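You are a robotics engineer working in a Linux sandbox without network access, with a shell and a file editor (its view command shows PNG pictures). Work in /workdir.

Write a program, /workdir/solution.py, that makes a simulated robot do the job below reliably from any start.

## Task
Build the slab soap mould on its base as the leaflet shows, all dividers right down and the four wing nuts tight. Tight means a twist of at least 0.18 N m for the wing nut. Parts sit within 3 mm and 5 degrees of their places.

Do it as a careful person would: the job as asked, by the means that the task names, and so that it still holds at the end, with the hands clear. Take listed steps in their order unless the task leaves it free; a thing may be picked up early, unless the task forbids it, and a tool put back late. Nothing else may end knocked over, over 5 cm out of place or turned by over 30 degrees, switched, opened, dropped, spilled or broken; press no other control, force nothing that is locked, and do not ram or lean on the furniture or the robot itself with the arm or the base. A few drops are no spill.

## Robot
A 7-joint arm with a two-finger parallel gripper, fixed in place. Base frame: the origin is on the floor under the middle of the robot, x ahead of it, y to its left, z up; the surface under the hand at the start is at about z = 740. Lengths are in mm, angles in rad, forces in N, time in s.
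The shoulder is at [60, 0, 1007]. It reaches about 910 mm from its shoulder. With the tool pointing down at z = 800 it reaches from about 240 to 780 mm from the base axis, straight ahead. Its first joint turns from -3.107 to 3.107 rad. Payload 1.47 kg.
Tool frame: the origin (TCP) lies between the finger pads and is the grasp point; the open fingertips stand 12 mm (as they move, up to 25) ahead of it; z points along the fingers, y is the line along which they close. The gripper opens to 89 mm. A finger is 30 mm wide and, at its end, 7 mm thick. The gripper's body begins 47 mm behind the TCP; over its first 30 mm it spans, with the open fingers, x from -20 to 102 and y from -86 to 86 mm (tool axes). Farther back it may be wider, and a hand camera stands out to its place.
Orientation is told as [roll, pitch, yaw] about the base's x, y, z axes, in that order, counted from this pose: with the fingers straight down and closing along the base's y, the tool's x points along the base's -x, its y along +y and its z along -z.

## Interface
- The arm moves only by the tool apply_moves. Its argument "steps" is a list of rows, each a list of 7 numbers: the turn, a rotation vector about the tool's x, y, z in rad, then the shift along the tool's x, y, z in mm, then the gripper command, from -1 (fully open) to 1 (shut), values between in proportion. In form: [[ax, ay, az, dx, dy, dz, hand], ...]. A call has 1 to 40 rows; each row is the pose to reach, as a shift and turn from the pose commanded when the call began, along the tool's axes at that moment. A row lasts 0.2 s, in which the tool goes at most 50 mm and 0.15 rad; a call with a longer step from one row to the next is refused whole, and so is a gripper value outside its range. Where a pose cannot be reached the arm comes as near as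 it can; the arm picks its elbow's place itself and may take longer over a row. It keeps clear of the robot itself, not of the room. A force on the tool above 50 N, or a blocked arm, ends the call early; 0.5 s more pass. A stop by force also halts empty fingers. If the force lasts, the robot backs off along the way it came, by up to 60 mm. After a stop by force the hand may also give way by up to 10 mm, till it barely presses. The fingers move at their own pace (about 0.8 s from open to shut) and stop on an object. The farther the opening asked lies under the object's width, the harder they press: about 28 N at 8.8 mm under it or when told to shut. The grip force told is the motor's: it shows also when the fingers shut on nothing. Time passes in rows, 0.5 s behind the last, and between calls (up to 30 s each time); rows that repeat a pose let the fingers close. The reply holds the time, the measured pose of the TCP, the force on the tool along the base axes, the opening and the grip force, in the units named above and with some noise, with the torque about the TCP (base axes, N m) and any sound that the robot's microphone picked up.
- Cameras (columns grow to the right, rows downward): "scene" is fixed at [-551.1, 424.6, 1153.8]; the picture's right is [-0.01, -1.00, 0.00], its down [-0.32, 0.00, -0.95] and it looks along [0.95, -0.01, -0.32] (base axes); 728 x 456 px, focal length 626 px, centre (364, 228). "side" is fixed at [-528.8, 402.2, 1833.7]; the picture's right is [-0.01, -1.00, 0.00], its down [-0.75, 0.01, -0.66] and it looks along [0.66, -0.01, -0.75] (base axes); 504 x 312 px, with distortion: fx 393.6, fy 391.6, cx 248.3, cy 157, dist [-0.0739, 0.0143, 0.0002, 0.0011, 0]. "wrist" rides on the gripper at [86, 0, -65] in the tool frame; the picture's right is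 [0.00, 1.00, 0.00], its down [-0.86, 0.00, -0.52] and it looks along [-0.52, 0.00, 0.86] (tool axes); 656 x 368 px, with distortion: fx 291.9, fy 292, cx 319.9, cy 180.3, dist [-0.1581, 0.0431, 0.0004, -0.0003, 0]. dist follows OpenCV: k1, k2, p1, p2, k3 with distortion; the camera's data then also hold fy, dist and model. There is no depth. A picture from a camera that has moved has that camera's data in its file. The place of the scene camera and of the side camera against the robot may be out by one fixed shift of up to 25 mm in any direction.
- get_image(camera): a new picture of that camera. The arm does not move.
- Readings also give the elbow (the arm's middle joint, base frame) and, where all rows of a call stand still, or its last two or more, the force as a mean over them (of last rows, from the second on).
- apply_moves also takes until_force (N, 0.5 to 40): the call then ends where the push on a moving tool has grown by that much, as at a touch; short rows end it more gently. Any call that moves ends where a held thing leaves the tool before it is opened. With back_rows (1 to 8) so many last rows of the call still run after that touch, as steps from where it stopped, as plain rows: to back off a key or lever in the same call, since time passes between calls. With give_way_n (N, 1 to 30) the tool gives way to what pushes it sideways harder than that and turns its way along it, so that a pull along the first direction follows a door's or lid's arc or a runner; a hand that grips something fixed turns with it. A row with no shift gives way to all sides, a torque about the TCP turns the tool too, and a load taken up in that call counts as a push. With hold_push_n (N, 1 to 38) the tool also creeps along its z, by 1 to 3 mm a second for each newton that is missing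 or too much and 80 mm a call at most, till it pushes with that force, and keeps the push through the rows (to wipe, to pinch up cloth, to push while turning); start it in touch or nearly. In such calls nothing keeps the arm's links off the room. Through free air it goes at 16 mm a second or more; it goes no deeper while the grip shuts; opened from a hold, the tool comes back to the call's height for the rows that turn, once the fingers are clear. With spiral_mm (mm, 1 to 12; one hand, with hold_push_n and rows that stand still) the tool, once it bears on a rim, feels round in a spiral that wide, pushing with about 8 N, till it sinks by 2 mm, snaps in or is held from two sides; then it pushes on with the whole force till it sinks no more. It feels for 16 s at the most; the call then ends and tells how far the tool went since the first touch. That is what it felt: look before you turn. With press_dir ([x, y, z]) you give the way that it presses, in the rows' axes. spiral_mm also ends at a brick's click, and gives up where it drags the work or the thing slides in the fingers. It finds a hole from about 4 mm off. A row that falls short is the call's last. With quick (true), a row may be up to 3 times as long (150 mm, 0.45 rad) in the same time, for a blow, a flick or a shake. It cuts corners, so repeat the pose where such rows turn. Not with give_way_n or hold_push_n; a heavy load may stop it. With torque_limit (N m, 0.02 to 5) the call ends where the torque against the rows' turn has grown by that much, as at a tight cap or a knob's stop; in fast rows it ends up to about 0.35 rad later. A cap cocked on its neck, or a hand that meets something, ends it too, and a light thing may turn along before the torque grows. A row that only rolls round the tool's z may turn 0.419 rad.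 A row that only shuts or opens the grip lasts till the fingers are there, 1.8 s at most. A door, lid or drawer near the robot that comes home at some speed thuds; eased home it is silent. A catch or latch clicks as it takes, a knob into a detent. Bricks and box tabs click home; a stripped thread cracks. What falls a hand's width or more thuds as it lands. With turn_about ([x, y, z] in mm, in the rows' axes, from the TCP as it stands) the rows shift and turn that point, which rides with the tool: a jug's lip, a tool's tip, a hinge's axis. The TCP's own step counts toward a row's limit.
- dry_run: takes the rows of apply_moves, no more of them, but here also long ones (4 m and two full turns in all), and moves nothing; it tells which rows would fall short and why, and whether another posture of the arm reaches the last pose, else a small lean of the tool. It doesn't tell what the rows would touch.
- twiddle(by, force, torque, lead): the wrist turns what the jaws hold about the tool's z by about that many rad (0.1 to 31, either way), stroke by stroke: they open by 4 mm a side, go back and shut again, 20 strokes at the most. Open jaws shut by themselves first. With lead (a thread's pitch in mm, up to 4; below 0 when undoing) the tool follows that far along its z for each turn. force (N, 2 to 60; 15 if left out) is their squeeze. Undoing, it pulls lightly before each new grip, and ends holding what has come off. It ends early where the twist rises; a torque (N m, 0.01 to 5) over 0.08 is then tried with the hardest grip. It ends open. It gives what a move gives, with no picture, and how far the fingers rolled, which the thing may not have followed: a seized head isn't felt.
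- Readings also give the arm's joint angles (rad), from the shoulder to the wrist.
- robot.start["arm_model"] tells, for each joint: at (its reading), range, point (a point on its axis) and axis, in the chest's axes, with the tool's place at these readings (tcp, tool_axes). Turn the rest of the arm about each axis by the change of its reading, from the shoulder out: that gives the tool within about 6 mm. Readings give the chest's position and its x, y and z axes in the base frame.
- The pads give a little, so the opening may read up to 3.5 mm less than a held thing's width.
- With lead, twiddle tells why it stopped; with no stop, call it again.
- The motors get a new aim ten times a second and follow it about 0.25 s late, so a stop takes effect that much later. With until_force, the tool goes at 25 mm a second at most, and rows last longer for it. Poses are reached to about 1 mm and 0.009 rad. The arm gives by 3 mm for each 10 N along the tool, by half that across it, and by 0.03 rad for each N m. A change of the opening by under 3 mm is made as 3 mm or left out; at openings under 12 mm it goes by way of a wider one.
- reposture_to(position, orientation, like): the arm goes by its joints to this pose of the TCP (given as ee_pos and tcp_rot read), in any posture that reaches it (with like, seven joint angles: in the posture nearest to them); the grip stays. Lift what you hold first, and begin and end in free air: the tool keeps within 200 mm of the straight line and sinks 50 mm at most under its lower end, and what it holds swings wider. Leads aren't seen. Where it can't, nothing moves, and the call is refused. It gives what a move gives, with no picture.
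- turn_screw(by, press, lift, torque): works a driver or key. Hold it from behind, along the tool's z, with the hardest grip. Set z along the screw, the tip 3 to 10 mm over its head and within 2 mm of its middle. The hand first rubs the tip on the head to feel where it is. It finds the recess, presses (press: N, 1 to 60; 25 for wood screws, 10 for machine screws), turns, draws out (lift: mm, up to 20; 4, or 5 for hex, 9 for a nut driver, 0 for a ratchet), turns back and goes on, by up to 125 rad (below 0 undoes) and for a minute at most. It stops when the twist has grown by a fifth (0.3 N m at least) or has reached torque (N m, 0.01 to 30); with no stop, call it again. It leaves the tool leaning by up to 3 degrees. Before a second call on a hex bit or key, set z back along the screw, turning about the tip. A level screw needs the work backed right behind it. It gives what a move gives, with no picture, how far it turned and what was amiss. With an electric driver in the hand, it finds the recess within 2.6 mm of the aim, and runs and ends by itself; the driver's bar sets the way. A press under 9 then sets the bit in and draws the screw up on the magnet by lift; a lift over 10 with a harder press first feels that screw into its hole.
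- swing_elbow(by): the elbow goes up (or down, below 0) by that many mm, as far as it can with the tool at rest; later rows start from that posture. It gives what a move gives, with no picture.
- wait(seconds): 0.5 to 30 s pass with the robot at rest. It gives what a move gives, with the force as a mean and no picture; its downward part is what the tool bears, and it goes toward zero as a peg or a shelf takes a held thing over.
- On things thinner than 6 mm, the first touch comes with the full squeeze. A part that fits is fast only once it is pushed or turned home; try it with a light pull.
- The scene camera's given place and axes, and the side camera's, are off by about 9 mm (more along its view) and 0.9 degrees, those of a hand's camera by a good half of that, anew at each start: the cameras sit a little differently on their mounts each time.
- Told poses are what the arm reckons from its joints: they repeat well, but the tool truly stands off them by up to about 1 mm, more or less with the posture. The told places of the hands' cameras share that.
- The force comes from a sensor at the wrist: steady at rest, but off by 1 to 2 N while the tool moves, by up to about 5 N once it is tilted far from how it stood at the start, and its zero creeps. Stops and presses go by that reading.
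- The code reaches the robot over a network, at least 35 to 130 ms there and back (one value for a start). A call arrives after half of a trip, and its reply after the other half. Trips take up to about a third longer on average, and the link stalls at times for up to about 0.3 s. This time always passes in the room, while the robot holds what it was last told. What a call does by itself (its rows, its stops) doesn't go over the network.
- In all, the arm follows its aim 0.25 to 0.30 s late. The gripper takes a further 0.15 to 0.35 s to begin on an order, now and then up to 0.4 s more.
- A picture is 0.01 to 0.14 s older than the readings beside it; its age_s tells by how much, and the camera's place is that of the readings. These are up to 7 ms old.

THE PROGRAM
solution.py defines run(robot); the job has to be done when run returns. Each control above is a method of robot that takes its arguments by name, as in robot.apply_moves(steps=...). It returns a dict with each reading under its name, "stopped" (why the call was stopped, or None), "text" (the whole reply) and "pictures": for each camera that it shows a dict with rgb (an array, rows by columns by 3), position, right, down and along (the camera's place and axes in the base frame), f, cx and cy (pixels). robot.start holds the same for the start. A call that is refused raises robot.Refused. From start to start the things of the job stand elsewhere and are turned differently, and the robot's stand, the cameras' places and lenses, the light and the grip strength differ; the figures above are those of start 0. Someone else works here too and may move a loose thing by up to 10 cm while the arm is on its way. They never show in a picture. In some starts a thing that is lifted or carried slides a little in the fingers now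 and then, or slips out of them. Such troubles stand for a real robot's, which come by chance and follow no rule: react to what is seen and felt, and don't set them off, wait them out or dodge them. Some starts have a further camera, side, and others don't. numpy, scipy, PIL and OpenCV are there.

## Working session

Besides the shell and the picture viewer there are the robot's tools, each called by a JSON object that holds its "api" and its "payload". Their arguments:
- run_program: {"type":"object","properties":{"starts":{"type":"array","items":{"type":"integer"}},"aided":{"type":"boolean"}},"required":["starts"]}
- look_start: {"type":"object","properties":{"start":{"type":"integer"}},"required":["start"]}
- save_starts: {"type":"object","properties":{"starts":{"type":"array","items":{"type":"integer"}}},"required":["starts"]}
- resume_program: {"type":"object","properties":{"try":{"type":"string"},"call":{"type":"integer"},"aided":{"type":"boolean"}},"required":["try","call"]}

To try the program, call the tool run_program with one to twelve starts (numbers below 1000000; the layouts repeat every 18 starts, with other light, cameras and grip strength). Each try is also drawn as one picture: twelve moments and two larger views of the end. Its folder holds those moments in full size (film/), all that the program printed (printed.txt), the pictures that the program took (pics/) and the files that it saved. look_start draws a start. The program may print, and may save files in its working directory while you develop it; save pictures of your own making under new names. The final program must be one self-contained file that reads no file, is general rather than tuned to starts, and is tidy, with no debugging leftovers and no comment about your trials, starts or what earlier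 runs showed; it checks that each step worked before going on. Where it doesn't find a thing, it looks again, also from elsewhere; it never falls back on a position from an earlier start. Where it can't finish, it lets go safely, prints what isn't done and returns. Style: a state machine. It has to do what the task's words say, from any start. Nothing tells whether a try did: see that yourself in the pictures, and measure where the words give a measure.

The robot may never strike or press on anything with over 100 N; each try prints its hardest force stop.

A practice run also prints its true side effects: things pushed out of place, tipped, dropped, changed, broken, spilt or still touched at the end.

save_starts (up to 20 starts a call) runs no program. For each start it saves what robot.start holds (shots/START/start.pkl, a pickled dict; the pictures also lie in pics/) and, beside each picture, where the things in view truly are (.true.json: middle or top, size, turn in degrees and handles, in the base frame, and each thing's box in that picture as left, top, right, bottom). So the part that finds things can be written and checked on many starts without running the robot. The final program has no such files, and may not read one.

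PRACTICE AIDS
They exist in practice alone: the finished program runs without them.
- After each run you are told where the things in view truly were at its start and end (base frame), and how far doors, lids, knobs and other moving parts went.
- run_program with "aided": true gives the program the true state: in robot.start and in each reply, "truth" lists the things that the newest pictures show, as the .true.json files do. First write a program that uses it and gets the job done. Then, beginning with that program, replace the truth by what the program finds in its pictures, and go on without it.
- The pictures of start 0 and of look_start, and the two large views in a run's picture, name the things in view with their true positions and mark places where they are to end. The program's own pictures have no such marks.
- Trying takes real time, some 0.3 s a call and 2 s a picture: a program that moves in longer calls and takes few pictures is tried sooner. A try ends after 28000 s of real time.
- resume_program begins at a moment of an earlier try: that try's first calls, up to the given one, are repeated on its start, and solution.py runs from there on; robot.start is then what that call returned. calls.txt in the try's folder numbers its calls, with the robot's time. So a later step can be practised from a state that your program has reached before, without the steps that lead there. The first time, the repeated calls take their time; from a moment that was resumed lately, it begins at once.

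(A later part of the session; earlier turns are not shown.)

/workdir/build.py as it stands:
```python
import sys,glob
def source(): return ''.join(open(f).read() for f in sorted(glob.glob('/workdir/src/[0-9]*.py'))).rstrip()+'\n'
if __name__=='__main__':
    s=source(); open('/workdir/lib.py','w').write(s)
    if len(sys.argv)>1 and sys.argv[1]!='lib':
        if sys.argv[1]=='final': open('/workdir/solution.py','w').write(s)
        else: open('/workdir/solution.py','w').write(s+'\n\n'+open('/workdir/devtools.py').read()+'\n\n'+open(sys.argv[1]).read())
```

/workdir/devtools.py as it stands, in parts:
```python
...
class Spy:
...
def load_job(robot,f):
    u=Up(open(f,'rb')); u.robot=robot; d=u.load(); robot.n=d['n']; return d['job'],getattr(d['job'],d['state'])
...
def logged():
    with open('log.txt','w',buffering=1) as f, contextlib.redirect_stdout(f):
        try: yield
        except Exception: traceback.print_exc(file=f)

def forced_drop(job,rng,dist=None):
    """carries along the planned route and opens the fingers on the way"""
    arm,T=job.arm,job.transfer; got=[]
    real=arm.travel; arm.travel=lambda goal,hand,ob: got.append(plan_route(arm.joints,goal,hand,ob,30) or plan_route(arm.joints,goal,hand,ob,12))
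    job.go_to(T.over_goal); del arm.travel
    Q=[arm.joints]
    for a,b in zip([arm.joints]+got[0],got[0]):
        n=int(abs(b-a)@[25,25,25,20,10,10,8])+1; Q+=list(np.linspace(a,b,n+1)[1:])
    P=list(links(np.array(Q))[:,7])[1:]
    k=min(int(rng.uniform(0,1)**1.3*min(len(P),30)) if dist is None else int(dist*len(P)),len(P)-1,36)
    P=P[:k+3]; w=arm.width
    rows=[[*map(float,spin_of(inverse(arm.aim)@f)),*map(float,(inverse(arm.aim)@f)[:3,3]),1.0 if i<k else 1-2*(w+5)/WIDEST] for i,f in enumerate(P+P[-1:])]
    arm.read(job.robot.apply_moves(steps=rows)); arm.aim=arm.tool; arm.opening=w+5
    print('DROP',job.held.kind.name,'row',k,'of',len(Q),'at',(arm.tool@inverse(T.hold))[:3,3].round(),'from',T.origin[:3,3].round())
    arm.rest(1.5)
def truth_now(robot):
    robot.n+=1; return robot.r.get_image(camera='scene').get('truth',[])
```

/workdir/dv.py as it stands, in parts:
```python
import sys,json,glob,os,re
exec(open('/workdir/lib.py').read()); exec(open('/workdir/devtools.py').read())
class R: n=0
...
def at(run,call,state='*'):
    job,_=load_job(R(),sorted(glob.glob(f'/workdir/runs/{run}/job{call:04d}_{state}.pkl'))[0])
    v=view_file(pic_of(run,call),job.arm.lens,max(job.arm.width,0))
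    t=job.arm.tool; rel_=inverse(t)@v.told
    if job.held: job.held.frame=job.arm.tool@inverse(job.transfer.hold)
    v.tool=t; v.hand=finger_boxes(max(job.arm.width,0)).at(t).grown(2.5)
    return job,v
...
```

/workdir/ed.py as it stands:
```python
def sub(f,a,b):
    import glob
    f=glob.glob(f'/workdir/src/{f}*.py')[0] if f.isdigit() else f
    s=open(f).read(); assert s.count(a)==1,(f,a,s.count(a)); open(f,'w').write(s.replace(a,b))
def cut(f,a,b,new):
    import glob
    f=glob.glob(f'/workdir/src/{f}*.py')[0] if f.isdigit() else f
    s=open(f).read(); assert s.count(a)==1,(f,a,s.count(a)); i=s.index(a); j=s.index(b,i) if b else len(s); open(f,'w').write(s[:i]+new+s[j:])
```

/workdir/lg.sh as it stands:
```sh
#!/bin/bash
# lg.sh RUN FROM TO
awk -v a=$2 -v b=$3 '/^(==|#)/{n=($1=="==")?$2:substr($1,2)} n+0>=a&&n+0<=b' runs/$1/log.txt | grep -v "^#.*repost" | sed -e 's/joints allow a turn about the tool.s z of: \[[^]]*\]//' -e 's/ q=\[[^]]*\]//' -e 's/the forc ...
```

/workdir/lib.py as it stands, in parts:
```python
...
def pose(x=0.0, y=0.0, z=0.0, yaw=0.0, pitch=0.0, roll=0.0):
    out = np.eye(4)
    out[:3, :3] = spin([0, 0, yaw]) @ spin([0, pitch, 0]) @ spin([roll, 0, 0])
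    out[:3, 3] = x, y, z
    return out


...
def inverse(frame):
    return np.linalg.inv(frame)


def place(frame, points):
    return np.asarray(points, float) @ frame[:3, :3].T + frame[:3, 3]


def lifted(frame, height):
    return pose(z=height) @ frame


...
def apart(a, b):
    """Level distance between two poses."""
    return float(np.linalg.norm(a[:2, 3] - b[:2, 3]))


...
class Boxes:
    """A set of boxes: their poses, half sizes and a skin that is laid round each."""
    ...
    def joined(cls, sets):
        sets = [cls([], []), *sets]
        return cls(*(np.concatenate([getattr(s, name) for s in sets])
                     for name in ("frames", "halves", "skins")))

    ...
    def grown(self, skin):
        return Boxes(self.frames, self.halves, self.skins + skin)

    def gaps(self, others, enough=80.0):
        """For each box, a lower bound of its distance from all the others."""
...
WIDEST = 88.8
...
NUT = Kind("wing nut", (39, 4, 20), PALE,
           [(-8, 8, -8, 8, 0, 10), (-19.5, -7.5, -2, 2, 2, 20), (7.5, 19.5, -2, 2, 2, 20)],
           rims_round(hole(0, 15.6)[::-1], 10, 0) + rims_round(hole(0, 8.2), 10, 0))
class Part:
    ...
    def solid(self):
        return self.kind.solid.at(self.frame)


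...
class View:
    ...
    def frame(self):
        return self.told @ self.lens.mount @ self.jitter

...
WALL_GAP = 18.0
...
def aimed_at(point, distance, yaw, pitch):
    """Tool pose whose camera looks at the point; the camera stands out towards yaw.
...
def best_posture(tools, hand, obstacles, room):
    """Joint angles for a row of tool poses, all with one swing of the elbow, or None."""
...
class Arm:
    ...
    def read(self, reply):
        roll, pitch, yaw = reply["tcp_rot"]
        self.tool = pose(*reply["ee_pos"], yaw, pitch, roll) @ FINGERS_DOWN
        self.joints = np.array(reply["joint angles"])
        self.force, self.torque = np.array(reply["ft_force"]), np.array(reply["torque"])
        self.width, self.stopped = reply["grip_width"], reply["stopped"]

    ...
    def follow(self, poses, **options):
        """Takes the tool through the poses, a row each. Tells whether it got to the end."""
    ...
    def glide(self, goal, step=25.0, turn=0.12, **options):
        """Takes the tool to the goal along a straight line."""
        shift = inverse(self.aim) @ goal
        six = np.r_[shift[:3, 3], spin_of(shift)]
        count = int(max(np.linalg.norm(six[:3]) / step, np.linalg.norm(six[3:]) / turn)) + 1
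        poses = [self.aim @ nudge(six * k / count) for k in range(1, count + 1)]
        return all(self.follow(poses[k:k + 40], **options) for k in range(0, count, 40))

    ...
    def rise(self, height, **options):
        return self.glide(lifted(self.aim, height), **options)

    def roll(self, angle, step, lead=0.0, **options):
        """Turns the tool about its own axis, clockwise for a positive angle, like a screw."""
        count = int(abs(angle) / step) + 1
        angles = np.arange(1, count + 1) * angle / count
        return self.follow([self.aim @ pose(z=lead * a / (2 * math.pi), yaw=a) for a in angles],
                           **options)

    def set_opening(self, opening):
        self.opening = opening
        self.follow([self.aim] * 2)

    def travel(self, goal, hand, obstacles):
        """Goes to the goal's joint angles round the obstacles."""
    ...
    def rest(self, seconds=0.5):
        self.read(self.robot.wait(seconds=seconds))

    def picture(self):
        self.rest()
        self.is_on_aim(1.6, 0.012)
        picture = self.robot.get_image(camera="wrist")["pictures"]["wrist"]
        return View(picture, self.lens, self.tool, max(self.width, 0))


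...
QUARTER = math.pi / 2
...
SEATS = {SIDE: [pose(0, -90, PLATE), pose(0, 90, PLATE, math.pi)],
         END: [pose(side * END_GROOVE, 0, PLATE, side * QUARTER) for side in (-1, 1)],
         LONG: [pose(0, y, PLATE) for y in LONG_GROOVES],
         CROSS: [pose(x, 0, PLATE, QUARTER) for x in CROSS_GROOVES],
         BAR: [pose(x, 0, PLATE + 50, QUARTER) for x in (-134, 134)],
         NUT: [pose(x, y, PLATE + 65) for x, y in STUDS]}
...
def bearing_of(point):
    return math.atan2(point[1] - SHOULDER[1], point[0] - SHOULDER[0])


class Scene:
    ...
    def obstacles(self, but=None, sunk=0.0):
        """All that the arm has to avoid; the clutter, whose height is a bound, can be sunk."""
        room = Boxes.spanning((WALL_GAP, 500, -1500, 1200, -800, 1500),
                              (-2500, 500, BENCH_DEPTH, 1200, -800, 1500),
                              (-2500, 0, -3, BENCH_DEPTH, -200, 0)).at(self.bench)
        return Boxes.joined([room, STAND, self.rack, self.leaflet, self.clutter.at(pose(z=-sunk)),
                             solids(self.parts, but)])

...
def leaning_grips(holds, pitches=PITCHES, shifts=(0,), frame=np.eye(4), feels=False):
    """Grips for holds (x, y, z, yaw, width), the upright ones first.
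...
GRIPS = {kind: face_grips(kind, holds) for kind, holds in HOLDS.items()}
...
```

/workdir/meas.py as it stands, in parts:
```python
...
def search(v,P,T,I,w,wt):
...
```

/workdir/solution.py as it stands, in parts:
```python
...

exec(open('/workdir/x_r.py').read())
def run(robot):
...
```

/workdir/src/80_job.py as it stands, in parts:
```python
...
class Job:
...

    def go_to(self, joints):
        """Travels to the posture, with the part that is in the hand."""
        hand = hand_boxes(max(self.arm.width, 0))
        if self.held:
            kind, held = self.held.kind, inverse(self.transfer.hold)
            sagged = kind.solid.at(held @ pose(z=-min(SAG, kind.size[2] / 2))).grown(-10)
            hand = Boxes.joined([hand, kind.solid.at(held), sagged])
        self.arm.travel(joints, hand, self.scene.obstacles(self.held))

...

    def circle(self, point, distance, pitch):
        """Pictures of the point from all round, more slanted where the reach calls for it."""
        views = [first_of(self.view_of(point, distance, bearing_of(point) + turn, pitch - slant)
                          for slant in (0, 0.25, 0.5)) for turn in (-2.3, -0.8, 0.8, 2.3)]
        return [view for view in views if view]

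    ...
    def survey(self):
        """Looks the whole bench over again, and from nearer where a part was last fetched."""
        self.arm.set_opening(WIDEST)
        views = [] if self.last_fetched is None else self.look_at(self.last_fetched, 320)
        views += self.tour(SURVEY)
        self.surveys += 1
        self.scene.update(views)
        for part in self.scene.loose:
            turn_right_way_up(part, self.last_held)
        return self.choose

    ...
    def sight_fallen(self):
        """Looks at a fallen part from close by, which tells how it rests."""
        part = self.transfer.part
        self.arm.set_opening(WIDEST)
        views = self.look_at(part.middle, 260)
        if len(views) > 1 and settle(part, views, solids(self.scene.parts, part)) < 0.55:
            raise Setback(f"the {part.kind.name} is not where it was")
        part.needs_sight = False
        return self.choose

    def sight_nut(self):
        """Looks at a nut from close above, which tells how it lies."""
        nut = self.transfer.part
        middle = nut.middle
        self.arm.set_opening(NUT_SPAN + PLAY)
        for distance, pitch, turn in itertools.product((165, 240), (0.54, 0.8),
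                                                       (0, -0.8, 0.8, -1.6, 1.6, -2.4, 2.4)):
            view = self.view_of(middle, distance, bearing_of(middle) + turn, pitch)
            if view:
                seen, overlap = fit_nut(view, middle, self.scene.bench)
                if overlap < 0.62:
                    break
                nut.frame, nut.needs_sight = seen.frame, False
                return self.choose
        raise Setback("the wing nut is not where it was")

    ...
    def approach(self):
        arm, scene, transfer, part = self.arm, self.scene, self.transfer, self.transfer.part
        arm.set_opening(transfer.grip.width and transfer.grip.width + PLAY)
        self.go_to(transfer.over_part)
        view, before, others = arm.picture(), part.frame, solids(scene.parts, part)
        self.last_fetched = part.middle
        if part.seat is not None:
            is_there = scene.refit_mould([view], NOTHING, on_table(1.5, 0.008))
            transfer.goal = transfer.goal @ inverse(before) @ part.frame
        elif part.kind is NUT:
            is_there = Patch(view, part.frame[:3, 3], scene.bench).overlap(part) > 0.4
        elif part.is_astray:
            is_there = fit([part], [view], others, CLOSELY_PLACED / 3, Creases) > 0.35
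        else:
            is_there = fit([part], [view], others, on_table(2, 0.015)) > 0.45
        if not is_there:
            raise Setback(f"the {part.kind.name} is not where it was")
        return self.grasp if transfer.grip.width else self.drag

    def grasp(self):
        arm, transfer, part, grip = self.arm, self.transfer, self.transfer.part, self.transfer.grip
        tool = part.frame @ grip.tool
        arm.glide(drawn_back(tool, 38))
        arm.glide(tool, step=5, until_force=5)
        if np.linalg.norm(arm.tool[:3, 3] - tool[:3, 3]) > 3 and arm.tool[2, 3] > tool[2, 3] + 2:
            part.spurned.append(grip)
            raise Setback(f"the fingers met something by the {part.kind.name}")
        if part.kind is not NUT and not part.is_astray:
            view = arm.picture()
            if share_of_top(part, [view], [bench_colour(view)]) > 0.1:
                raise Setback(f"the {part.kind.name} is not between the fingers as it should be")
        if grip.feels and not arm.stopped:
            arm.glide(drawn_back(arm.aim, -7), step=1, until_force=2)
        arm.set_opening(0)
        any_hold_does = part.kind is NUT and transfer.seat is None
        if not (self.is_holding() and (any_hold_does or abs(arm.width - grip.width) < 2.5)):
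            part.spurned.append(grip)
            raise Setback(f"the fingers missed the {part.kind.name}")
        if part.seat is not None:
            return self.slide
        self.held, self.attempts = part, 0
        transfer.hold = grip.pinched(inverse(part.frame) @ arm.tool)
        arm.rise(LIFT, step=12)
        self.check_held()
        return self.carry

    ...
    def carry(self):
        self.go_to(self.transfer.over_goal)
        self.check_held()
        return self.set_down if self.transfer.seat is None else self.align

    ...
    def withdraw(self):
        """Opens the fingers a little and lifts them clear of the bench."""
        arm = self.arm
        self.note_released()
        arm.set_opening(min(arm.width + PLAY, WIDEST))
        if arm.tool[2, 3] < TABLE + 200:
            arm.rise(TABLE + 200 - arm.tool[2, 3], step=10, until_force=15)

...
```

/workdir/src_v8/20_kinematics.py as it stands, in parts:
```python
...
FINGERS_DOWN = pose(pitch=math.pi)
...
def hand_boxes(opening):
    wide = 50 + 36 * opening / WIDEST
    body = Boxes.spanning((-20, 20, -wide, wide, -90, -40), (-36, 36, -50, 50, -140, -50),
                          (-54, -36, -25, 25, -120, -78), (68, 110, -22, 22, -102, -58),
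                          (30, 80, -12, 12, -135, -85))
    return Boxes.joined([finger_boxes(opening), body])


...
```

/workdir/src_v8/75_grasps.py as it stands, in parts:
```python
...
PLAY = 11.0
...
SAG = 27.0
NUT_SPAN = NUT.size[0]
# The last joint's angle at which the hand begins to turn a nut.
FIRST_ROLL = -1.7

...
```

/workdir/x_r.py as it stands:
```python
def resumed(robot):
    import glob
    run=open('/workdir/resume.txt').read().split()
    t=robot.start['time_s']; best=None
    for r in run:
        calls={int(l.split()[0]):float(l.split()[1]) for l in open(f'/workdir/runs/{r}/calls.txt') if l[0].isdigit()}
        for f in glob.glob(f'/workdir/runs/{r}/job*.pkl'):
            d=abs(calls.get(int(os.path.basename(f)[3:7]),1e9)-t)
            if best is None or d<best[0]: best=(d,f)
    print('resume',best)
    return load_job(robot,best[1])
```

```bash
cd /workdir && cat src/20_kinematics.py | sed -n 1,103p; cat > q53.py <<'E'
exec(open('/workdir/dv.py').read())
job,_=load_job(R(),'runs/043_start18/job0226_recover.pkl'); sc=job.scene
t=pose(630.1,170.5,883.1,0.74)@FINGERS_DOWN
for w in (15,40,60,89):
    h=hand_boxes(w).at(t); print(w,[round(float(h.gaps(b).min()),1) for b in (sc.obstacles(),sc.leaflet,sc.clutter)])
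print(place(inverse(sc.bench),t[:3,3]),WALL_GAP)
E
python3 q53.py; grep -h "^#" runs/04[01]*/log.txt runs/039*/log.txt | python3 -c "
import sys,re
import numpy as np
for l in sys.stdin:
    F=np.array(eval(re.search(r'F=(\[.*?\])',l).group(1))) if 'F=' in l else np.zeros(3)
    if np.linalg.norm(F)>9 and 'hold_push' not in l and 'torque_limit' not in l: print(re.sub(r' q=.*','',l.strip())[:170])
" | head -40
```

```text
# ---------------------------------------------------------------- the arm's build

FINGERS_DOWN = pose(pitch=math.pi)
CAMERA_IN_TOOL = np.array([[0, -0.8562, -0.5166, 86.3], [1, 0, 0, 0],
                           [0, -0.5166, 0.8562, -65.4], [0, 0, 0, 1.0]])
WIDEST = 88.8
JOINT_STEPS = np.array([[60, 0, 1007], [0, 0, 0], [0, 0, 293], [52.5, 0, 0],
                        [-77.5, 0, 342.5], [0, 0, 0], [-76, 0, 97]], float)
TOOL_ON_FLANGE = pose(z=149.8, yaw=math.pi)
SHOULDER = JOINT_STEPS[0]
LOWEST = np.array([-3.054, -2.024, -3.054, -0.052, -3.054, -1.658, -3.054])
HIGHEST = np.array([3.054, 2.059, 3.054, 3.159, 3.054, 3.106, 3.054])
SWINGS = (0.0, -0.35, 0.35, -0.8, 0.8)
# Balls that cover the links: link, middle in that link's frame, radius.
LINK_BALLS = [(2, (0, 0, -140), 70), (2, (10, 0, -60), 70), (3, (0, 0, 0), 92),
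              (3, (-60, 0, 70), 70), (4, (0, 0, -200), 55), (4, (0, 0, -140), 55),
              (4, (0, 0, -75), 64), (5, (0, 0, 0), 72), (6, (0, 0, -95), 56),
              (6, (0, 0, -45), 50), (6, (0, 0, 5), 46)]


def links(joints):
    """Poses of the seven links and of the tool for each row of joint angles."""
    joints = np.atleast_2d(joints)
    out = np.empty((len(joints), 8, 4, 4))
    frame = np.eye(4)
    for k in range(7):
        step = np.tile(np.eye(4), (len(joints), 1, 1))
        a, b = (2, 0) if k % 2 else (0, 1)
        step[:, a, a] = step[:, b, b] = np.cos(joints[:, k])
        step[:, b, a] = np.sin(joints[:, k])
        step[:, a, b] = -step[:, b, a]
        step[:, :3, 3] = JOINT_STEPS[k]
        out[:, k] = frame = frame @ step
    out[:, 7] = frame @ TOOL_ON_FLANGE
    return out


def solve_joints(tools, joints, rounds=25):
    """Joint angles for the tool poses, keeping the third joint; and which rows got there."""
    joints = np.array(joints, float)
    for _ in range(rounds):
        chain = links(joints)
        miss = np.c_[(tools[:, :3, 3] - chain[:, 7, :3, 3]) / 300,
                     spin_of(tools[:, :3, :3] @ chain[:, 7, :3, :3].transpose(0, 2, 1))]
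        axes = np.stack([chain[:, k, :3, 1 if k % 2 else 2] for k in range(7)], 1)
        arms = (chain[:, 7:, :3, 3] - chain[:, :7, :3, 3]) / 300
        slopes = np.concatenate([np.cross(axes, arms), axes], 2)
        slopes[:, 2] = 0
        normal = slopes @ slopes.transpose(0, 2, 1) + 1e-4 * np.eye(7)
        change = np.linalg.solve(normal, slopes @ miss[..., None])[..., 0]
        joints += change / np.maximum(1, abs(change).max(1, keepdims=True) / 0.4)
        joints[:, 3] = np.maximum(joints[:, 3], 0.5)
    joints[:, 4::2] = wrap(joints[:, 4::2])
    inside = (joints > LOWEST + 0.12) & (joints < HIGHEST - 0.12)
    return joints, inside.all(1) & (np.linalg.norm(miss, axis=1) < 1e-3) & (joints[:, 3] > 0.6)


def postures(tools, swing):
    """Elbow-up joint angles for the tool poses with the third joint at swing."""
    tools = np.reshape(tools, (-1, 4, 4))
    wrist = tools[:, :3, 3] - 247 * tools[:, :3, 2] - SHOULDER
    bearing = np.arctan2(wrist[:, 1], wrist[:, 0])
    seed = np.tile([0, 0.3, 0, 1.6, 0, 1.2, 0.0], (len(tools), 1))
    seed[:, 2] = swing
    seed[:, 0] = bearing - 0.7 * seed[:, 2]
    seed[:, 6] = bearing - np.arctan2(tools[:, 1, 1], tools[:, 0, 1]) - math.pi / 2
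    return solve_joints(tools, seed)


def tip_reach(opening):
    """How far the fingertips stand ahead of the TCP."""
    return math.sqrt(55 ** 2 - (35.5 - (WIDEST - opening) / 2) ** 2) - 30.0


def finger_boxes(opening):
    tip, half = tip_reach(opening), opening / 2
    spans = []
    for side in (-1, 1):
        spans += [(-15, 15, side * half, side * (half + 6.5), tip - 11, tip),
                  (-15, 15, side * half, side * (half + 12.5), tip - 45, tip - 11),
                  (-15, 15, side * half, side * (half + 28), tip - 65, tip - 45)]
    return Boxes.spanning(*spans)


def hand_boxes(opening):
    wide = 50 + 36 * opening / WIDEST
    body = Boxes.spanning((-20, 20, -wide, wide, -90, -40), (-36, 36, -50, 50, -140, -50),
                          (-54, -36, -25, 25, -120, -78), (68, 110, -22, 22, -102, -58),
                          (30, 80, -12, 12, -135, -85))
    return Boxes.joined([finger_boxes(opening), body])


def clearance(joints, hand, obstacles):
    """Least gap between the arm, with the given boxes on its tool, and the obstacles."""
    chain = links(joints)
    count = len(chain)
    balls = np.stack([chain[:, link] @ pose(*middle) for link, middle, _ in LINK_BALLS], 1)
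    radii = np.tile([ball[2] for ball in LINK_BALLS], count)
    arm = Boxes(balls, np.zeros((len(radii), 3)), radii)
    return np.minimum(arm.gaps(obstacles).reshape(count, -1).min(1),
                      hand.at(chain[:, 7]).gaps(obstacles).reshape(count, -1).min(1))


#487 apply_ n=4 {'until_force': 30} t=806 (2.6) p=[389.6, 420.5, 818.8] r=[-0.014, -0.004, -0.74] F=[-9.7, -8.7, 6.2] M=[-0.25, 0.08, -0.36] w=22.1 28.3
#713 apply_ n=14 {'until_force': 30} t=1228 (10.9) p=[344.8, 371.7, 820.2] r=[0.009, 0.003, -0.752] F=[8.4, 7.7, 0.3] M=[-0.05, 0.18, -0.09] w=22.1 27.7
#427 apply_ n=4 {'until_force': 30} t=723 (2.5) p=[322.9, 472.9, 818.4] r=[-0.016, -0.002, -0.728] F=[-8.4, -9.6, 4.4] M=[-0.17, 0.02, -0.1] w=22.0 27.9
#628 apply_ n=18 {'until_force': 30} t=1104 (15.0) p=[267.5, 410.2, 821.3] r=[0.014, 0.002, -0.735] F=[7.6, 6.4, 0.5] M=[0.29, 0.19, -0.02] w=22.0 27.9
#715 apply_ n=6 {'until_force': 30} t=1313 (5.3) p=[290.2, 397.3, 819.7] r=[0.012, 0.002, -0.831] F=[7.7, 6.7, 0.4] M=[-0.17, -0.2, -0.04] w=22.0 24.2
#374 apply_ n=7 {'until_force': 30} t=654 (8.7) p=[365.4, 413.3, 817.5] r=[-0.014, 0.0, -0.796] F=[-9.6, -7.3, 3.2] M=[-0.06, 0.1, -0.22] w=22.0 23.1
#678 apply_ n=6 {'until_force': 30} t=1228 (3.4) p=[365.3, 413.9, 818.8] r=[-0.014, -0.002, -0.785] F=[-8.6, -8.5, 5.5] M=[-0.16, 0.08, -0.04] w=22.0 24.1
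#779 apply_ n=4 {'until_force': 30} t=1364 (2.3) p=[387.6, 418.3, 818.4] r=[-0.017, 0.002, -0.73] F=[-11.2, -12.2, 8.0] M=[-0.17, 0.12, -0.05] w=21.9 24.4Traceback (most recent call last):
  File "/workdir/q53.py", line 2, in <module>
    job,_=load_job(R(),'runs/043_start18/job0226_recover.pkl'); sc=job.scene
          ~~~~~~~~^^^^^^^^^^^^^^^^^^^^^^^^^^^^^^^^^^^^^^^^^^^^
  File "<string>", line 55, in load_job
FileNotFoundError: [Errno 2] No such file or directory: 'runs/043_start18/job0226_recover.pkl'
```

```bash
cd /workdir && sed -i 's#runs/043_start18/job0226_recover.pkl#runs/041_start18/job0224_align.pkl#' q53.py && python3 q53.py; grep -n "def other_things" -A48 src/50_finding.py; grep -n "WALL_GAP" src/50*.py
```

```text
15 [17.9, 80.0, 80.0]
40 [7.8, 80.0, 80.0]
60 [-0.3, 80.0, 80.0]
89 [-12.0, 80.0, 80.0]
[-56.85 280.11 143.1 ] 18.0
227:def other_things(views, bench, known):
228-    """Boxes round the leaflet, and round whatever else stands besides the known boxes."""
229-    grid, heights = relief(views, bench)
230-    unknown = (heights > 0) & ~footprint(known, grid, 16)
231-    labels, count = ndimage.label(ndimage.binary_opening(unknown, iterations=2))
232-    leaflets, clutter = [], []
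233-    for label in range(1, count + 1):
234-        points, tops = grid[labels == label], heights[labels == label]
235-        is_small = np.ptp(points, axis=0).max() < 60 and np.median(tops) < 30
236-        is_thin = ndimage.distance_transform_edt(labels == label).max() * RELIEF_CELL <= 12
237-        is_wall = place(inverse(bench), points)[:, 0].min() > -60
238-        if is_small or is_thin or is_wall:
239-            continue
240-        leaflet = np.median(tops) > 50 and leaflet_at(points, bench)
241-        if leaflet:
242-            leaflets.append(leaflet)
243-        else:
244-            clutter.append(columns_over(points, tops, bench))
245-    return Boxes.joined(leaflets), Boxes.joined(clutter)
246-
247-
6:WALL_GAP = 18.0
```

```bash
cd /workdir && python3 - <<'E'
from ed import *
cut('80','    def go_to(self, joints):','    def circle(','''    def go_to(self, joints, opening):
        """Travels to the posture with the part in hand, the fingers no wider than at either end."""
        arm = self.arm
        if opening < arm.opening:
            arm.set_opening(opening)
        hand = hand_boxes(max(arm.width, 0))
        if self.held:
            kind, held = self.held.kind, inverse(self.transfer.hold)
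            sagged = kind.solid.at(held @ pose(z=-min(SAG, kind.size[2] / 2))).grown(-10)
            hand = Boxes.joined([hand, kind.solid.at(held), sagged])
        arm.travel(joints, hand, self.scene.obstacles(self.held))
        if opening > arm.opening:
            arm.set_opening(opening)

    def view_of(self, point, distance, bearing, pitch, opening=WIDEST):
        """A picture of the point, or None if the arm can't get there."""
        tool = aimed_at(point, distance, bearing, pitch)
        joints = best_posture(tool, hand_boxes(opening), self.scene.obstacles(), 12)
        if joints is None:
            return None
        self.go_to(joints[0], opening)
        return self.arm.picture()

''')
sub('80','''        self.arm.set_opening(WIDEST)
        views = [] if''','''        views = [] if''')
sub('80','''        self.arm.set_opening(WIDEST)
        views = self.look_at''','''        views = self.look_at''')
sub('80','''        self.arm.set_opening(NUT_SPAN + PLAY)
        for distance''','''        for distance''')
sub('80','bearing_of(middle) + turn, pitch)\n','bearing_of(middle) + turn, pitch, NUT_OPENING)\n')
sub('80','''        arm.set_opening(transfer.grip.width and transfer.grip.width + PLAY)
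        self.go_to(transfer.over_part)
''','''        self.go_to(transfer.over_part, transfer.grip.width and transfer.grip.width + PLAY)
''')
sub('80','self.go_to(self.transfer.over_goal)','self.go_to(self.transfer.over_goal, 0)')
sub('80','''            arm.set_opening(0)
            self.go_to(over_part)
''','''            self.go_to(over_part, 0)
''')
sub('80','arm.set_opening(min(arm.width + PLAY, WIDEST))','arm.set_opening(arm.opening or arm.width + PLAY)')
sub('80','"""Opens the fingers a little and lifts them clear of the bench."""','"""Opens the fingers a little if they are shut, and lifts them clear of the bench."""')
import re
for f in ('src/80_job.py','src/75_grasps.py'):
    s=open(f).read(); s=s.replace('NUT_SPAN + PLAY','NUT_OPENING'); open(f,'w').write(s)
sub('75','NUT_SPAN = NUT.size[0]\n','NUT_SPAN = NUT.size[0]\nNUT_OPENING = NUT_SPAN + PLAY\n')
sub('devtools.py','job.go_to(T.over_goal);','job.go_to(T.over_goal,0);')
E
grep -n "NUT_OPENING\|set_opening" src/*.py; cat src/55_nuts.py
```

```text
src/60_arm.py:150:    def set_opening(self, opening):
src/75_grasps.py:25:NUT_OPENING = NUT_SPAN + PLAY
src/75_grasps.py:204:        hand = hand_boxes(NUT_OPENING)
src/80_job.py:65:            arm.set_opening(opening)
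src/80_job.py:73:            arm.set_opening(opening)
src/80_job.py:115:        self.arm.set_opening(max(self.transfer.grip.width, self.arm.width) + PLAY)
src/80_job.py:215:            view = self.view_of(middle, distance, bearing_of(middle) + turn, pitch, NUT_OPENING)
src/80_job.py:258:        arm.set_opening(0)
src/80_job.py:448:                arm.set_opening(NUT_OPENING)
src/80_job.py:460:        arm.set_opening(NUT_OPENING)
src/80_job.py:462:        arm.set_opening(opening)
src/80_job.py:481:        arm.set_opening(NUT_OPENING)
src/80_job.py:497:        arm.set_opening(arm.opening or arm.width + PLAY)
# ---------------------------------------------------------------- finding the nuts

WING = [(7, 9), (11.5, 18.7), (15.7, 19.8), (19.5, 16.5), (19.5, 12), (11.5, 3.5), (7.5, 1.5)]
NUT_PIECES = [np.array([(side * x, y, z) for x, z in WING for y in (-2, 2)]) for side in (-1, 1)]
NUT_PIECES.append(np.array([(x, y, z) for x, y in hole(0, 15.4) for z in (0, 10)]))
# How a nut rests on the bench: on its foot, on its side, or tipped over onto both wings.
UPRIGHT = np.eye(4)
LYING = pose(0, 10, 8, roll=math.pi / 2)
TIPPED = pose(0, 7.9, 12.05, roll=math.pi / 2 + 0.55)
RESTS = (UPRIGHT, LYING, TIPPED)


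def greyness(view):
    """For each pixel, from 0 for the bench's blue to 1 for bare metal."""
    red, green, blue = np.moveaxis(cv2.GaussianBlur(view.light, (0, 0), 0.6) + 0.003, -1, 0)
    bench = np.median((red / blue)[bench_colour(view)])
    grey = np.clip(1.7 * (red / blue - bench) / (1 - bench) - 0.2, 0, 1)
    return np.where((red > 1.6 * blue) | (green > 1.35 * np.maximum(red, blue)), np.nan, grey)


class Patch:
    """The bench round a point as one view shows it, to be compared with the outline of a nut."""

    CELL, HALF = 0.4, 54.0

    def __init__(self, view, point, bench):
        self.frame = bench @ pose(*place(inverse(bench), point)[:2])
        self.eye = place(inverse(self.frame), view.eye)
        grid = level_grid(self.frame, -self.HALF, self.HALF, -self.HALF, self.HALF, self.CELL)
        self.grey = view.at(greyness(view), grid)
        x, y, _ = np.moveaxis(place(inverse(bench), grid), -1, 0)
        self.known = np.isfinite(self.grey) & (x < -3) & (y > 2)
        self.evidence = np.float32(np.where(self.known, self.grey - 0.4, 0))

    def outline(self, frame):
        """How much of each cell a nut hides, at a pose in the patch's frame."""
        mask = np.zeros(self.grey.shape, np.uint8)
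        for piece in NUT_PIECES:
            way = place(frame, piece) - self.eye
            shadow = (self.eye[:2] - way[:, :2] * self.eye[2] / way[:, 2:] + self.HALF) / self.CELL
            cv2.fillConvexPoly(mask, cv2.convexHull(np.int32(16 * shadow)), 255, cv2.LINE_AA, 4)
        return np.float32(mask) / 255

    def misfit(self, guess, rest):
        return -(self.outline(pose(*guess[:2], 0, guess[2]) @ rest) * self.evidence).sum()

    def best_for(self, rest):
        """(misfit, pose) of the nut that fits best among those that rest in the given way."""
        starts, shift = [], int(26 / self.CELL)
        for yaw in np.arange(0, math.pi if rest is UPRIGHT else 2 * math.pi, 0.21):
            template = self.outline(pose(yaw=yaw) @ rest)[shift:-shift, shift:-shift]
            scores = cv2.matchTemplate(self.evidence, template, cv2.TM_CCORR)
            _, best, _, spot = cv2.minMaxLoc(scores)
            starts.append((best, *((np.array(spot) - shift) * self.CELL), yaw))
        start = np.array(max(starts)[1:])
        options = {"initial_simplex": np.vstack([start, start + np.diag([1, 1, 0.08])]),
                   "xatol": 0.01, "fatol": 1}
        result = optimize.minimize(self.misfit, start, (rest,), "Nelder-Mead", options=options)
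        return result.fun, self.frame @ pose(*result.x[:2], 0, result.x[2]) @ rest

    def overlap(self, nut):
        """How well the nut explains what is seen round it, from 0 to 1."""
        model = self.outline(inverse(self.frame) @ nut.frame)
        gaps = cv2.distanceTransform(np.uint8(model < 0.5), cv2.DIST_L2, 3) * self.CELL
        model, grey = (image[self.known & (gaps < 5)] for image in (model, self.grey))
        return float(np.minimum(model, grey).sum() / (np.maximum(model, grey).sum() + 200))


def fit_nut(view, point, bench):
    """The nut that best explains the picture round a point, and how well it does."""
    for _ in range(3):
        patch = Patch(view, point, bench)
        nut = Part(NUT, min(map(patch.best_for, RESTS), key=lambda pair: pair[0])[1])
        point = place(nut.frame, [0, 0, 10])
        if apart(pose(*point), patch.frame) < 15:
            break
    return nut, patch.overlap(nut)


def find_nuts(count, views, bench, known):
    """Looks for up to so many nuts on the bench, outside the known boxes."""
    cell = 2.0
    grid = level_grid(bench, -BENCH_SPAN, -4, 4, BENCH_DEPTH - 140, cell, 8.0)
    seen = (view.at(greyness(view), grid, view.cover(known.grown(2))) for view in views)
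    grey = np.nan_to_num(blend(views, seen, grid)) > 0.45
    labels, blobs = ndimage.label(ndimage.binary_dilation(grey, iterations=2))
    rated = []
    for label in range(1, blobs + 1):
        points = grid[grey & (labels == label)]
        if 90 < len(points) * cell ** 2 < 900 and np.ptp(points, axis=0).max() < 65:
            middle = points.mean(0)
            showing = [view for view in views if view.shows(view.project(middle), 15)
                       and unit(view.eye - middle)[2] > 0.8
                       and not Boxes.joined([known, view.hand]).hide(view.eye, middle[None])[0]]
            showing.sort(key=lambda view: unit(middle - view.eye)[2])
            fits = [fit_nut(view, middle, bench) for view in showing[:2]]
            rated += sorted(fits, key=lambda pair: -pair[1])[:1]
    nuts = []
    for nut, overlap in sorted(rated, key=lambda pair: -pair[1]):
        if overlap > 0.58 and all(apart(nut.frame, other.frame) > 20 for other in nuts):
            nuts.append(nut)
    return nuts[:count]


def rest_of(nut):
    return min(RESTS, key=lambda rest: abs(rest[2, 2] - nut.frame[2, 2]))
```

```bash
cd /workdir && n=$(grep "== .* start_thread" runs/041_start37/log.txt | head -1 | cut -d' ' -f2); ./lg.sh 041_start37 $n $((n+8)) 210; m=$(grep "== .* tighten" runs/041_start37/log.txt | head -1 | cut -d' ' -f2);  ./lg.sh 041_start37 $((m-4)) $((m+7)) 260; grep -h -A4 "== .* tighten" runs/041*/log.txt | grep torque_limit | sed -e 's/.* n=\([0-9]*\) .* M=\(\[[^]]*\]\).*stopped in row \([0-9]*\).*/\3 \2/' | awk '{printf "%s%s ",$1,$4}'; ls runs/041_start37/*choose* | tail -3
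```

```text
== 435 start_thread wing nut t=732 real=645
#436 n=7 {uf: 4} t=735 p=[413.2, 229.5, 882.6] r=[0.0, 0.0, -0.869] F=[0.2, 0.7, -0.4] M=[-0.09, 0.04, -0.01] w=3.6 26.0 
#437 n=12 {uf: 3} t=738 p=[413.7, 228.7, 869.8] r=[0.0, 0.0, -0.871] F=[0.4, 0.5, -0.3] M=[-0.1, 0.03, -0.01] w=3.6 25.7  stopped in row 11: TOUCH
#438 n=16 {'hold_push_n': 4} t=741 p=[413.9, 228.5, 869.0] r=[0.003, 0.0, 2.272] F=[-1.8, -2.8, 4.1] M=[-0.15, 0.06, 0.02] w=3.6 25.0 
#439 n=8 {uf: 4} t=743 p=[413.9, 228.5, 869.0] r=[0.003, 0.002, 2.274] F=[0.1, -0.3, -0.9] M=[-0.15, -0.01, -0.02] w=3.6 25.3  stopped in row 6: TOUCH
#440 n=2  t=745 p=[413.2, 229.5, 868.8] r=[0.002, 0.002, 2.274] F=[0.1, 0.7, -0.5] M=[-0.09, 0.01, -0.01] w=50.4 0.1 
#441 n=1  t=746 p=[413.5, 229.6, 871.0] r=[0.0, 0.002, 2.274] F=[0.1, 0.9, -0.5] M=[-0.13, 0.02, -0.01] w=50.4 0.1 
== 441 run_down wing nut t=746 real=661
#442 n=2  t=747 p=[413.4, 229.6, 870.9] r=[0.001, 0.002, 2.274] F=[0.0, 0.7, -0.6] M=[-0.1, 0.0, -0.01] w=50.4 0.1 
#443 n=8  t=749 p=[414.1, 229.4, 870.7] r=[0.002, 0.001, -0.873] F=[0.2, 0.6, -0.4] M=[-0.08, 0.03, -0.01] w=50.4 0.1 
#485 n=11 {'torque_limit': 0.12} t=840 p=[413.1, 229.4, 863.9] r=[-0.002, 0.0, 2.271] F=[-0.2, 0.4, -0.7] M=[-0.08, -0.01, 0.01] w=12.9 0.4 
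== 485 run_down wing nut t=840 real=753
#486 n=2  t=841 p=[413.3, 229.4, 864.1] r=[-0.002, -0.002, 2.273] F=[0.3, 0.6, -0.6] M=[-0.09, 0.04, 0.0] w=50.1 0.0 
#487 n=8  t=844 p=[413.5, 229.4, 864.1] r=[-0.002, 0.0, -0.869] F=[0.1, 0.6, -0.6] M=[-0.08, 0.03, -0.01] w=50.1 0.0 
#488 n=2  t=845 p=[413.4, 229.3, 864.0] r=[-0.002, 0.0, -0.871] F=[0.1, 0.4, -0.5] M=[-0.09, 0.06, 0.01] w=12.9 0.3 
#489 n=11 {'torque_limit': 0.12} t=846 p=[413.7, 229.2, 863.8] r=[-0.002, 0.0, -1.307] F=[0.7, 0.4, -0.7] M=[-0.07, 0.03, 0.03] w=7.5 12.8  stopped in row 4: the torque grew by the amount asked; the commanded pose is now the measured one
== 489 tighten wing nut t=846 real=760
#490 n=2  t=848 p=[413.6, 229.2, 863.8] r=[-0.002, 0.0, -1.305] F=[0.2, 0.4, -0.7] M=[-0.06, 0.04, 0.0] w=50.1 0.0 
#491 n=1  t=849 p=[413.6, 229.1, 863.8] r=[-0.002, 0.0, -1.021] F=[0.4, 0.6, -0.6] M=[-0.09, 0.07, -0.01] w=50.1 0.0 
#492 n=2  t=851 p=[413.6, 229.0, 863.7] r=[-0.002, 0.0, -1.021] F=[0.4, 0.2, -0.5] M=[-0.09, 0.07, -0.08] w=7.5 27.9 
#493 n=23 {'torque_limit': 0.52} t=856 p=[413.8, 229.3, 863.7] r=[0.003, 0.0, -1.634] F=[0.3, 0.4, -0.2] M=[-0.06, -0.01, 0.17] w=8.1 27.6  stopped in row 14: the torque grew by the amount asked; the commanded pose is now the measured one
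#494 n=2  t=858 p=[413.8, 229.2, 863.7] r=[0.002, 0.0, -1.64] F=[0.2, 0.5, -0.6] M=[-0.07, 0.03, -0.01] w=49.5 0.1 
#495 n=5  t=859 p=[413.8, 229.5, 929.6] r=[0.004, 0.002, -1.64] F=[0.5, 0.7, -0.4] M=[-0.08, 0.07, 0.0] w=50.1 0.0 
== 495 choose wing nut t=859 real=774
== 495 sight wing nut t=859 real=774
== 495 sight_nut wing nut t=859 real=774
#496 n=2  t=860 p=[413.6, 229.4, 929.0] r=[0.002, 0.0, -1.64] F=[0.3, 0.6, -0.5] M=[-0.08, 0.05, 0.0] w=49.5 0.0 
10-0.08] 130.19] 150.09] 150.04] 150.23] 150.14] 15-0.02] 140.1] 140.1] 140.14] 130.2] 130.2] 130.25] 120.18] 140.15] 130.19] 130.11] 140.14] 140.06] 140.1] 150.21] 140.14] 130.2] 150.25] 140.17] 130.15] 140.13] 120.09] 150.01] 130.06] 130.18] 140.11] 140.12] 140.19] 120.18] 140.01] 130.19] 130.13] 150.13] 140.25] 150.17] 140.16] 130.18] 130.18] runs/041_start37/job0689_choose.pkl
runs/041_start37/job0716_choose.pkl
runs/041_start37/job0791_choose.pkl
```

```bash
cd /workdir && cat > x_f.py <<'E'
exec(open('/workdir/x_r.py').read())
def run(robot):
    with logged():
        robot=Spy(robot,False); robot.loud=()
        job,state=resumed(robot); arm=job.arm; sc=job.scene
        T=[t for t in truth_now(robot) if t['name']=='wing nut']
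        for k,t in enumerate(T):
            seat=min(SEATS[NUT],key=lambda s:np.linalg.norm((sc.base.frame@s)[:2,3]-t['centre'][:2])); f=sc.base.frame@seat
            cands=[pose(*f[:3,3],np.radians(t['yaw'])+fl)@GRIPS[NUT][0].tool for fl in (0,math.pi)]
            js=[(best_posture(np.array([lifted(c,60),c]),hand_boxes(13),sc.obstacles(min(sc.built,key=lambda p:apart(p.frame,f)+(p.kind is not NUT)*99)),1),c) for c in cands]
            j,c=min([a for a in js if a[0] is not None],key=lambda a:abs(a[0][0][6]))
            job.go_to(j[0],30); arm.glide(c,step=5,until_force=5); arm.set_opening(13); arm.rest(1); m0=arm.torque[2]
            sign=1 if k<2 else -1
            arm.roll(sign*0.2,0.1); out=[]
            for i in range(26):
                arm.follow([arm.aim@pose(yaw=sign*0.02)]*3); m=arm.torque[2]-m0
                y=min((u for u in truth_now(robot) if u['name']=='wing nut'),key=lambda u:np.linalg.norm(np.subtract(u['centre'],t['centre'])))['yaw']
                out.append(f'{m:.2f}/{y-t["yaw"]:.0f}/{arm.width:.0f}')
                if abs(y-t['yaw'])>7: break
            print('nut',t['centre'],sign,' '.join(out))
            arm.set_opening(30); arm.rise(65)
E
echo 041_start37 > resume.txt; python3 build.py x_f.py; m=$(grep "== .* tighten" runs/041_start24/log.txt | head -1 | cut -d' ' -f2);  ./lg.sh 041_start24 $((m-4)) $((m+5)) 200
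```

```text
#588 n=11 {'torque_limit': 0.12} t=995 p=[487.0, 328.9, 864.2] r=[-0.019, -0.002, 2.351] F=[0.5, 0.5, 0.1] M=[-0.05, 0.05, 0.04] w=13.5 1.4 
== 588 run_down wing nut t=995 real=939
#589 n=2  t=996 p=[487.0, 328.9, 864.2] r=[-0.019, -0.002, 2.353] F=[0.4, 0.6, 0.4] M=[-0.08, 0.06, 0.01] w=49.7 0.0 
#590 n=8  t=999 p=[486.7, 328.8, 864.3] r=[0.021, 0.002, -0.787] F=[0.1, 0.5, 0.2] M=[-0.09, 0.04, -0.01] w=49.7 0.1 
#591 n=2  t=1000 p=[487.2, 329.1, 864.7] r=[0.021, 0.0, -0.787] F=[0.1, 0.0, 0.2] M=[-0.05, 0.05, 0.01] w=12.7 0.2 
#592 n=11 {'torque_limit': 0.12} t=1002 p=[487.2, 328.6, 864.7] r=[0.014, 0.009, -1.325] F=[-0.4, -0.3, 1.0] M=[-0.03, 0.08, 0.24] w=10.9 7.9  stopped in row 3: the torque grew by the amount asked; th
== 592 tighten wing nut t=1002 real=945
#593 n=2  t=1003 p=[487.2, 328.6, 864.7] r=[0.014, 0.009, -1.333] F=[0.3, 0.4, 0.3] M=[-0.06, 0.05, 0.0] w=49.9 0.0 
#594 n=1  t=1004 p=[486.9, 329.4, 864.8] r=[0.014, 0.009, -1.033] F=[0.2, 0.6, 0.5] M=[-0.08, 0.04, 0.01] w=49.9 0.0 
#595 n=2  t=1006 p=[486.9, 328.9, 865.0] r=[0.014, 0.002, -1.04] F=[0.0, -1.6, 1.6] M=[-0.08, 0.04, 0.0] w=7.3 27.5 
#596 n=23 {'torque_limit': 0.52} t=1011 p=[486.8, 328.9, 867.7] r=[0.014, 0.005, -1.456] F=[0.1, 0.1, 1.2] M=[-0.15, 0.05, -0.08] w=3.6 25.3  stopped in row 10: the torque grew by the amount asked; th
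#597 n=2  t=1012 p=[486.8, 329.0, 867.8] r=[0.014, 0.005, -1.456] F=[0.3, 0.5, 0.2] M=[-0.07, 0.06, 0.01] w=49.7 0.0 
```

{"api": "resume_program", "payload": {"try": "041_start37", "call": 791, "aided": true}}

```text
start 37: the program ran to its end; ended at 1450 s after 1 calls; force stops 0; side effects: none; picture: runs/044_start37/film.png
truly, at the start (base frame, mm): mould base middle [383.0, 386.0, 791.0], turned -45.0 degrees; side board middle [220.0, 528.0, 765.0], turned -137.0 degrees; end board middle [107.0, 577.0, 765.0], turned -130.0 degrees; clamp bar middle [222.0, 239.0, 747.0], turned 45.0 degrees; side board middle [139.0, 543.0, 765.0], turned -136.0 degrees; end board middle [92.0, 666.0, 765.0], turned -135.0 degrees; clamp bar middle [413.0, 150.0, 747.0], turned 44.0 degrees; long divider middle [614.0, 157.0, 779.0], turned 45.0 degrees; long divider middle [636.0, 134.0, 779.0], turned 45.0 degrees; cross divider middle [523.0, 247.0, 779.0], turned 45.0 degrees; cross divider middle [546.0, 225.0, 779.0], turned 45.0 degrees; cross divider middle [569.0, 202.0, 779.0], turned 45.0 degrees; cross divider middle [591.0, 180.0, 779.0], turned 45.0 degrees; wing nut middle [445.0, 30.0, 748.0], turned -23.0 degrees; wing nut middle [473.0, -14.0, 750.0], turned 30.0 degrees; wing nut middle [532.0, 18.0, 750.0], turned 37.0 degrees
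truly, at the end (base frame, mm): mould base middle [383.0, 385.0, 791.0], turned -45.0 degrees; side board middle [319.0, 321.0, 787.0], turned -45.0 degrees; end board middle [302.0, 465.0, 787.0], turned -135.0 degrees; clamp bar middle [477.0, 291.0, 819.0], turned 135.0 degrees; side board middle [447.0, 449.0, 787.0], turned 135.0 degrees; end board middle [463.0, 304.0, 787.0], turned 45.0 degrees; clamp bar middle [287.0, 480.0, 819.0], turned 135.0 degrees; long divider middle [402.0, 404.0, 795.0], turned 135.0 degrees; long divider middle [364.0, 366.0, 795.0], turned 135.0 degrees; cross divider middle [336.0, 431.0, 795.0], turned -135.0 degrees; cross divider middle [429.0, 338.0, 795.0], turned -135.0 degrees; cross divider middle [367.0, 401.0, 795.0], turned -135.0 degrees; cross divider middle [398.0, 370.0, 795.0], turned 45.0 degrees; wing nut middle [541.0, 354.0, 837.0], turned -83.0 degrees; wing nut middle [224.0, 417.0, 837.0], turned -52.0 degrees; wing nut middle [414.0, 227.0, 837.0], turned -86.0 degrees
```

```bash
cd /workdir && cat runs/044_start37/log.txt
```

```text
resume (0.0, '/workdir/runs/041_start37/job0791_choose.pkl')
Traceback (most recent call last):
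  File "solution.py", line 2565, in logged
    try: yield
         ^^^^^
  File "solution.py", line 2597, in run
    j,c=min([a for a in js if a[0] is not None],key=lambda a:abs(a[0][0][6]))
        ~~~^^^^^^^^^^^^^^^^^^^^^^^^^^^^^^^^^^^^^^^^^^^^^^^^^^^^^^^^^^^^^^^^^^
ValueError: min() iterable argument is empty
```

```bash
cd /workdir && python3 - <<'E'
s=open('x_f.py').read()
a=s.index("            js=["); b=s.index("            j,c=min")
s=s[:a]+"            js=[(best_posture(lifted(c,60),hand_boxes(30),sc.obstacles(),1),c) for c in cands]\n"+s[b:]
open('x_f.py','w').write(s)
E
python3 build.py x_f.py; cat resume.txt
```

```text
041_start37
```

{"api": "resume_program", "payload": {"try": "041_start37", "call": 791, "aided": true}}

```text
start 37: the program ran to its end; ended at 1528 s after 73 calls; force stops 0; side effects: none; picture: runs/045_start37/film.png
truly, at the start (base frame, mm): mould base middle [383.0, 386.0, 791.0], turned -45.0 degrees; side board middle [220.0, 528.0, 765.0], turned -137.0 degrees; end board middle [107.0, 577.0, 765.0], turned -130.0 degrees; clamp bar middle [222.0, 239.0, 747.0], turned 45.0 degrees; side board middle [139.0, 543.0, 765.0], turned -136.0 degrees; end board middle [92.0, 666.0, 765.0], turned -135.0 degrees; clamp bar middle [413.0, 150.0, 747.0], turned 44.0 degrees; long divider middle [614.0, 157.0, 779.0], turned 45.0 degrees; long divider middle [636.0, 134.0, 779.0], turned 45.0 degrees; cross divider middle [523.0, 247.0, 779.0], turned 45.0 degrees; cross divider middle [546.0, 225.0, 779.0], turned 45.0 degrees; cross divider middle [569.0, 202.0, 779.0], turned 45.0 degrees; cross divider middle [591.0, 180.0, 779.0], turned 45.0 degrees; wing nut middle [445.0, 30.0, 748.0], turned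 -23.0 degrees; wing nut middle [473.0, -14.0, 750.0], turned 30.0 degrees; wing nut middle [532.0, 18.0, 750.0], turned 37.0 degrees
truly, at the end (base frame, mm): mould base middle [383.0, 385.0, 791.0], turned -45.0 degrees; side board middle [319.0, 321.0, 787.0], turned -45.0 degrees; end board middle [302.0, 465.0, 787.0], turned -135.0 degrees; clamp bar middle [477.0, 291.0, 819.0], turned 135.0 degrees; side board middle [447.0, 449.0, 787.0], turned 135.0 degrees; end board middle [463.0, 304.0, 787.0], turned 45.0 degrees; clamp bar middle [287.0, 480.0, 819.0], turned 135.0 degrees; long divider middle [402.0, 404.0, 795.0], turned 135.0 degrees; long divider middle [364.0, 366.0, 795.0], turned 135.0 degrees; cross divider middle [336.0, 431.0, 795.0], turned -135.0 degrees; cross divider middle [429.0, 338.0, 795.0], turned -135.0 degrees; cross divider middle [367.0, 401.0, 795.0], turned -135.0 degrees; cross divider middle [398.0, 370.0, 795.0], turned 45.0 degrees; wing nut middle [541.0, 354.0, 837.0], turned -93.0 degrees; wing nut middle [224.0, 417.0, 837.0], turned -62.0 degrees; wing nut middle [413.0, 227.0, 837.0], turned -74.0 degrees
```

```bash
cd /workdir && cat $(ls -d runs/04*_start37 | tail -1)/log.txt
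```

```text
resume (0.0, '/workdir/runs/041_start37/job0791_choose.pkl')
nut [541.0, 354.0, 837.0] 1 0.01/0/14 0.00/0/14 0.01/0/14 0.01/0/14 0.02/0/14 0.05/0/14 0.00/-10/12
nut [224.0, 417.0, 837.0] 1 0.00/0/12 0.01/0/12 0.02/0/13 0.02/0/13 0.03/0/13 0.08/0/14 0.11/0/14 0.00/-10/14
nut [414.0, 227.0, 837.0] -1 0.00/0/13 0.00/0/13 -0.01/0/13 0.00/0/13 -0.04/0/13 -0.05/0/13 -0.09/0/14 0.01/3/22 -0.08/3/14 0.00/12/16
```

```bash
cd /workdir && cat > x_f.py <<'E'
exec(open('/workdir/x_r.py').read())
def run(robot):
    with logged():
        robot=Spy(robot,False); robot.loud=()
        job,state=resumed(robot); arm=job.arm; sc=job.scene
        T=[t for t in truth_now(robot) if t['name']=='wing nut']
        g=leaning_grips([(0,0,6,QUARTER,39)],[0.0])[0]
        for k,t in enumerate(T):
            seat=min(SEATS[NUT],key=lambda s:np.linalg.norm((sc.base.frame@s)[:2,3]-t['centre'][:2])); f=sc.base.frame@seat
            cands=[pose(*f[:3,3],np.radians(t['yaw'])+fl)@g.tool for fl in (0,math.pi)]
            js=[(best_posture(lifted(c,60),hand_boxes(50),sc.obstacles(),1),c) for c in cands]
            j,c=min([a for a in js if a[0] is not None],key=lambda a:abs(a[0][0][6]))
            job.go_to(j[0],50); arm.glide(c,step=5,until_force=5); arm.rest(1); m0=arm.torque[2]; arm.set_opening(0)
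            sign=1 if k<2 else -1; out=[]
            for i in range(24):
                arm.follow([arm.aim@pose(yaw=sign*0.012)]*3); m=arm.torque[2]-m0
                y=min((u for u in truth_now(robot) if u['name']=='wing nut'),key=lambda u:np.linalg.norm(np.subtract(u['centre'],t['centre'])))['yaw']
                out.append(f'{m:.2f}/{y-t["yaw"]:.0f}')
                if abs(y-t['yaw'])>7: break
            print('nut',t['centre'],sign,arm.width,' '.join(out))
            arm.set_opening(50); arm.rise(65)
E
python3 build.py x_f.py
```

```text
(no output)
```

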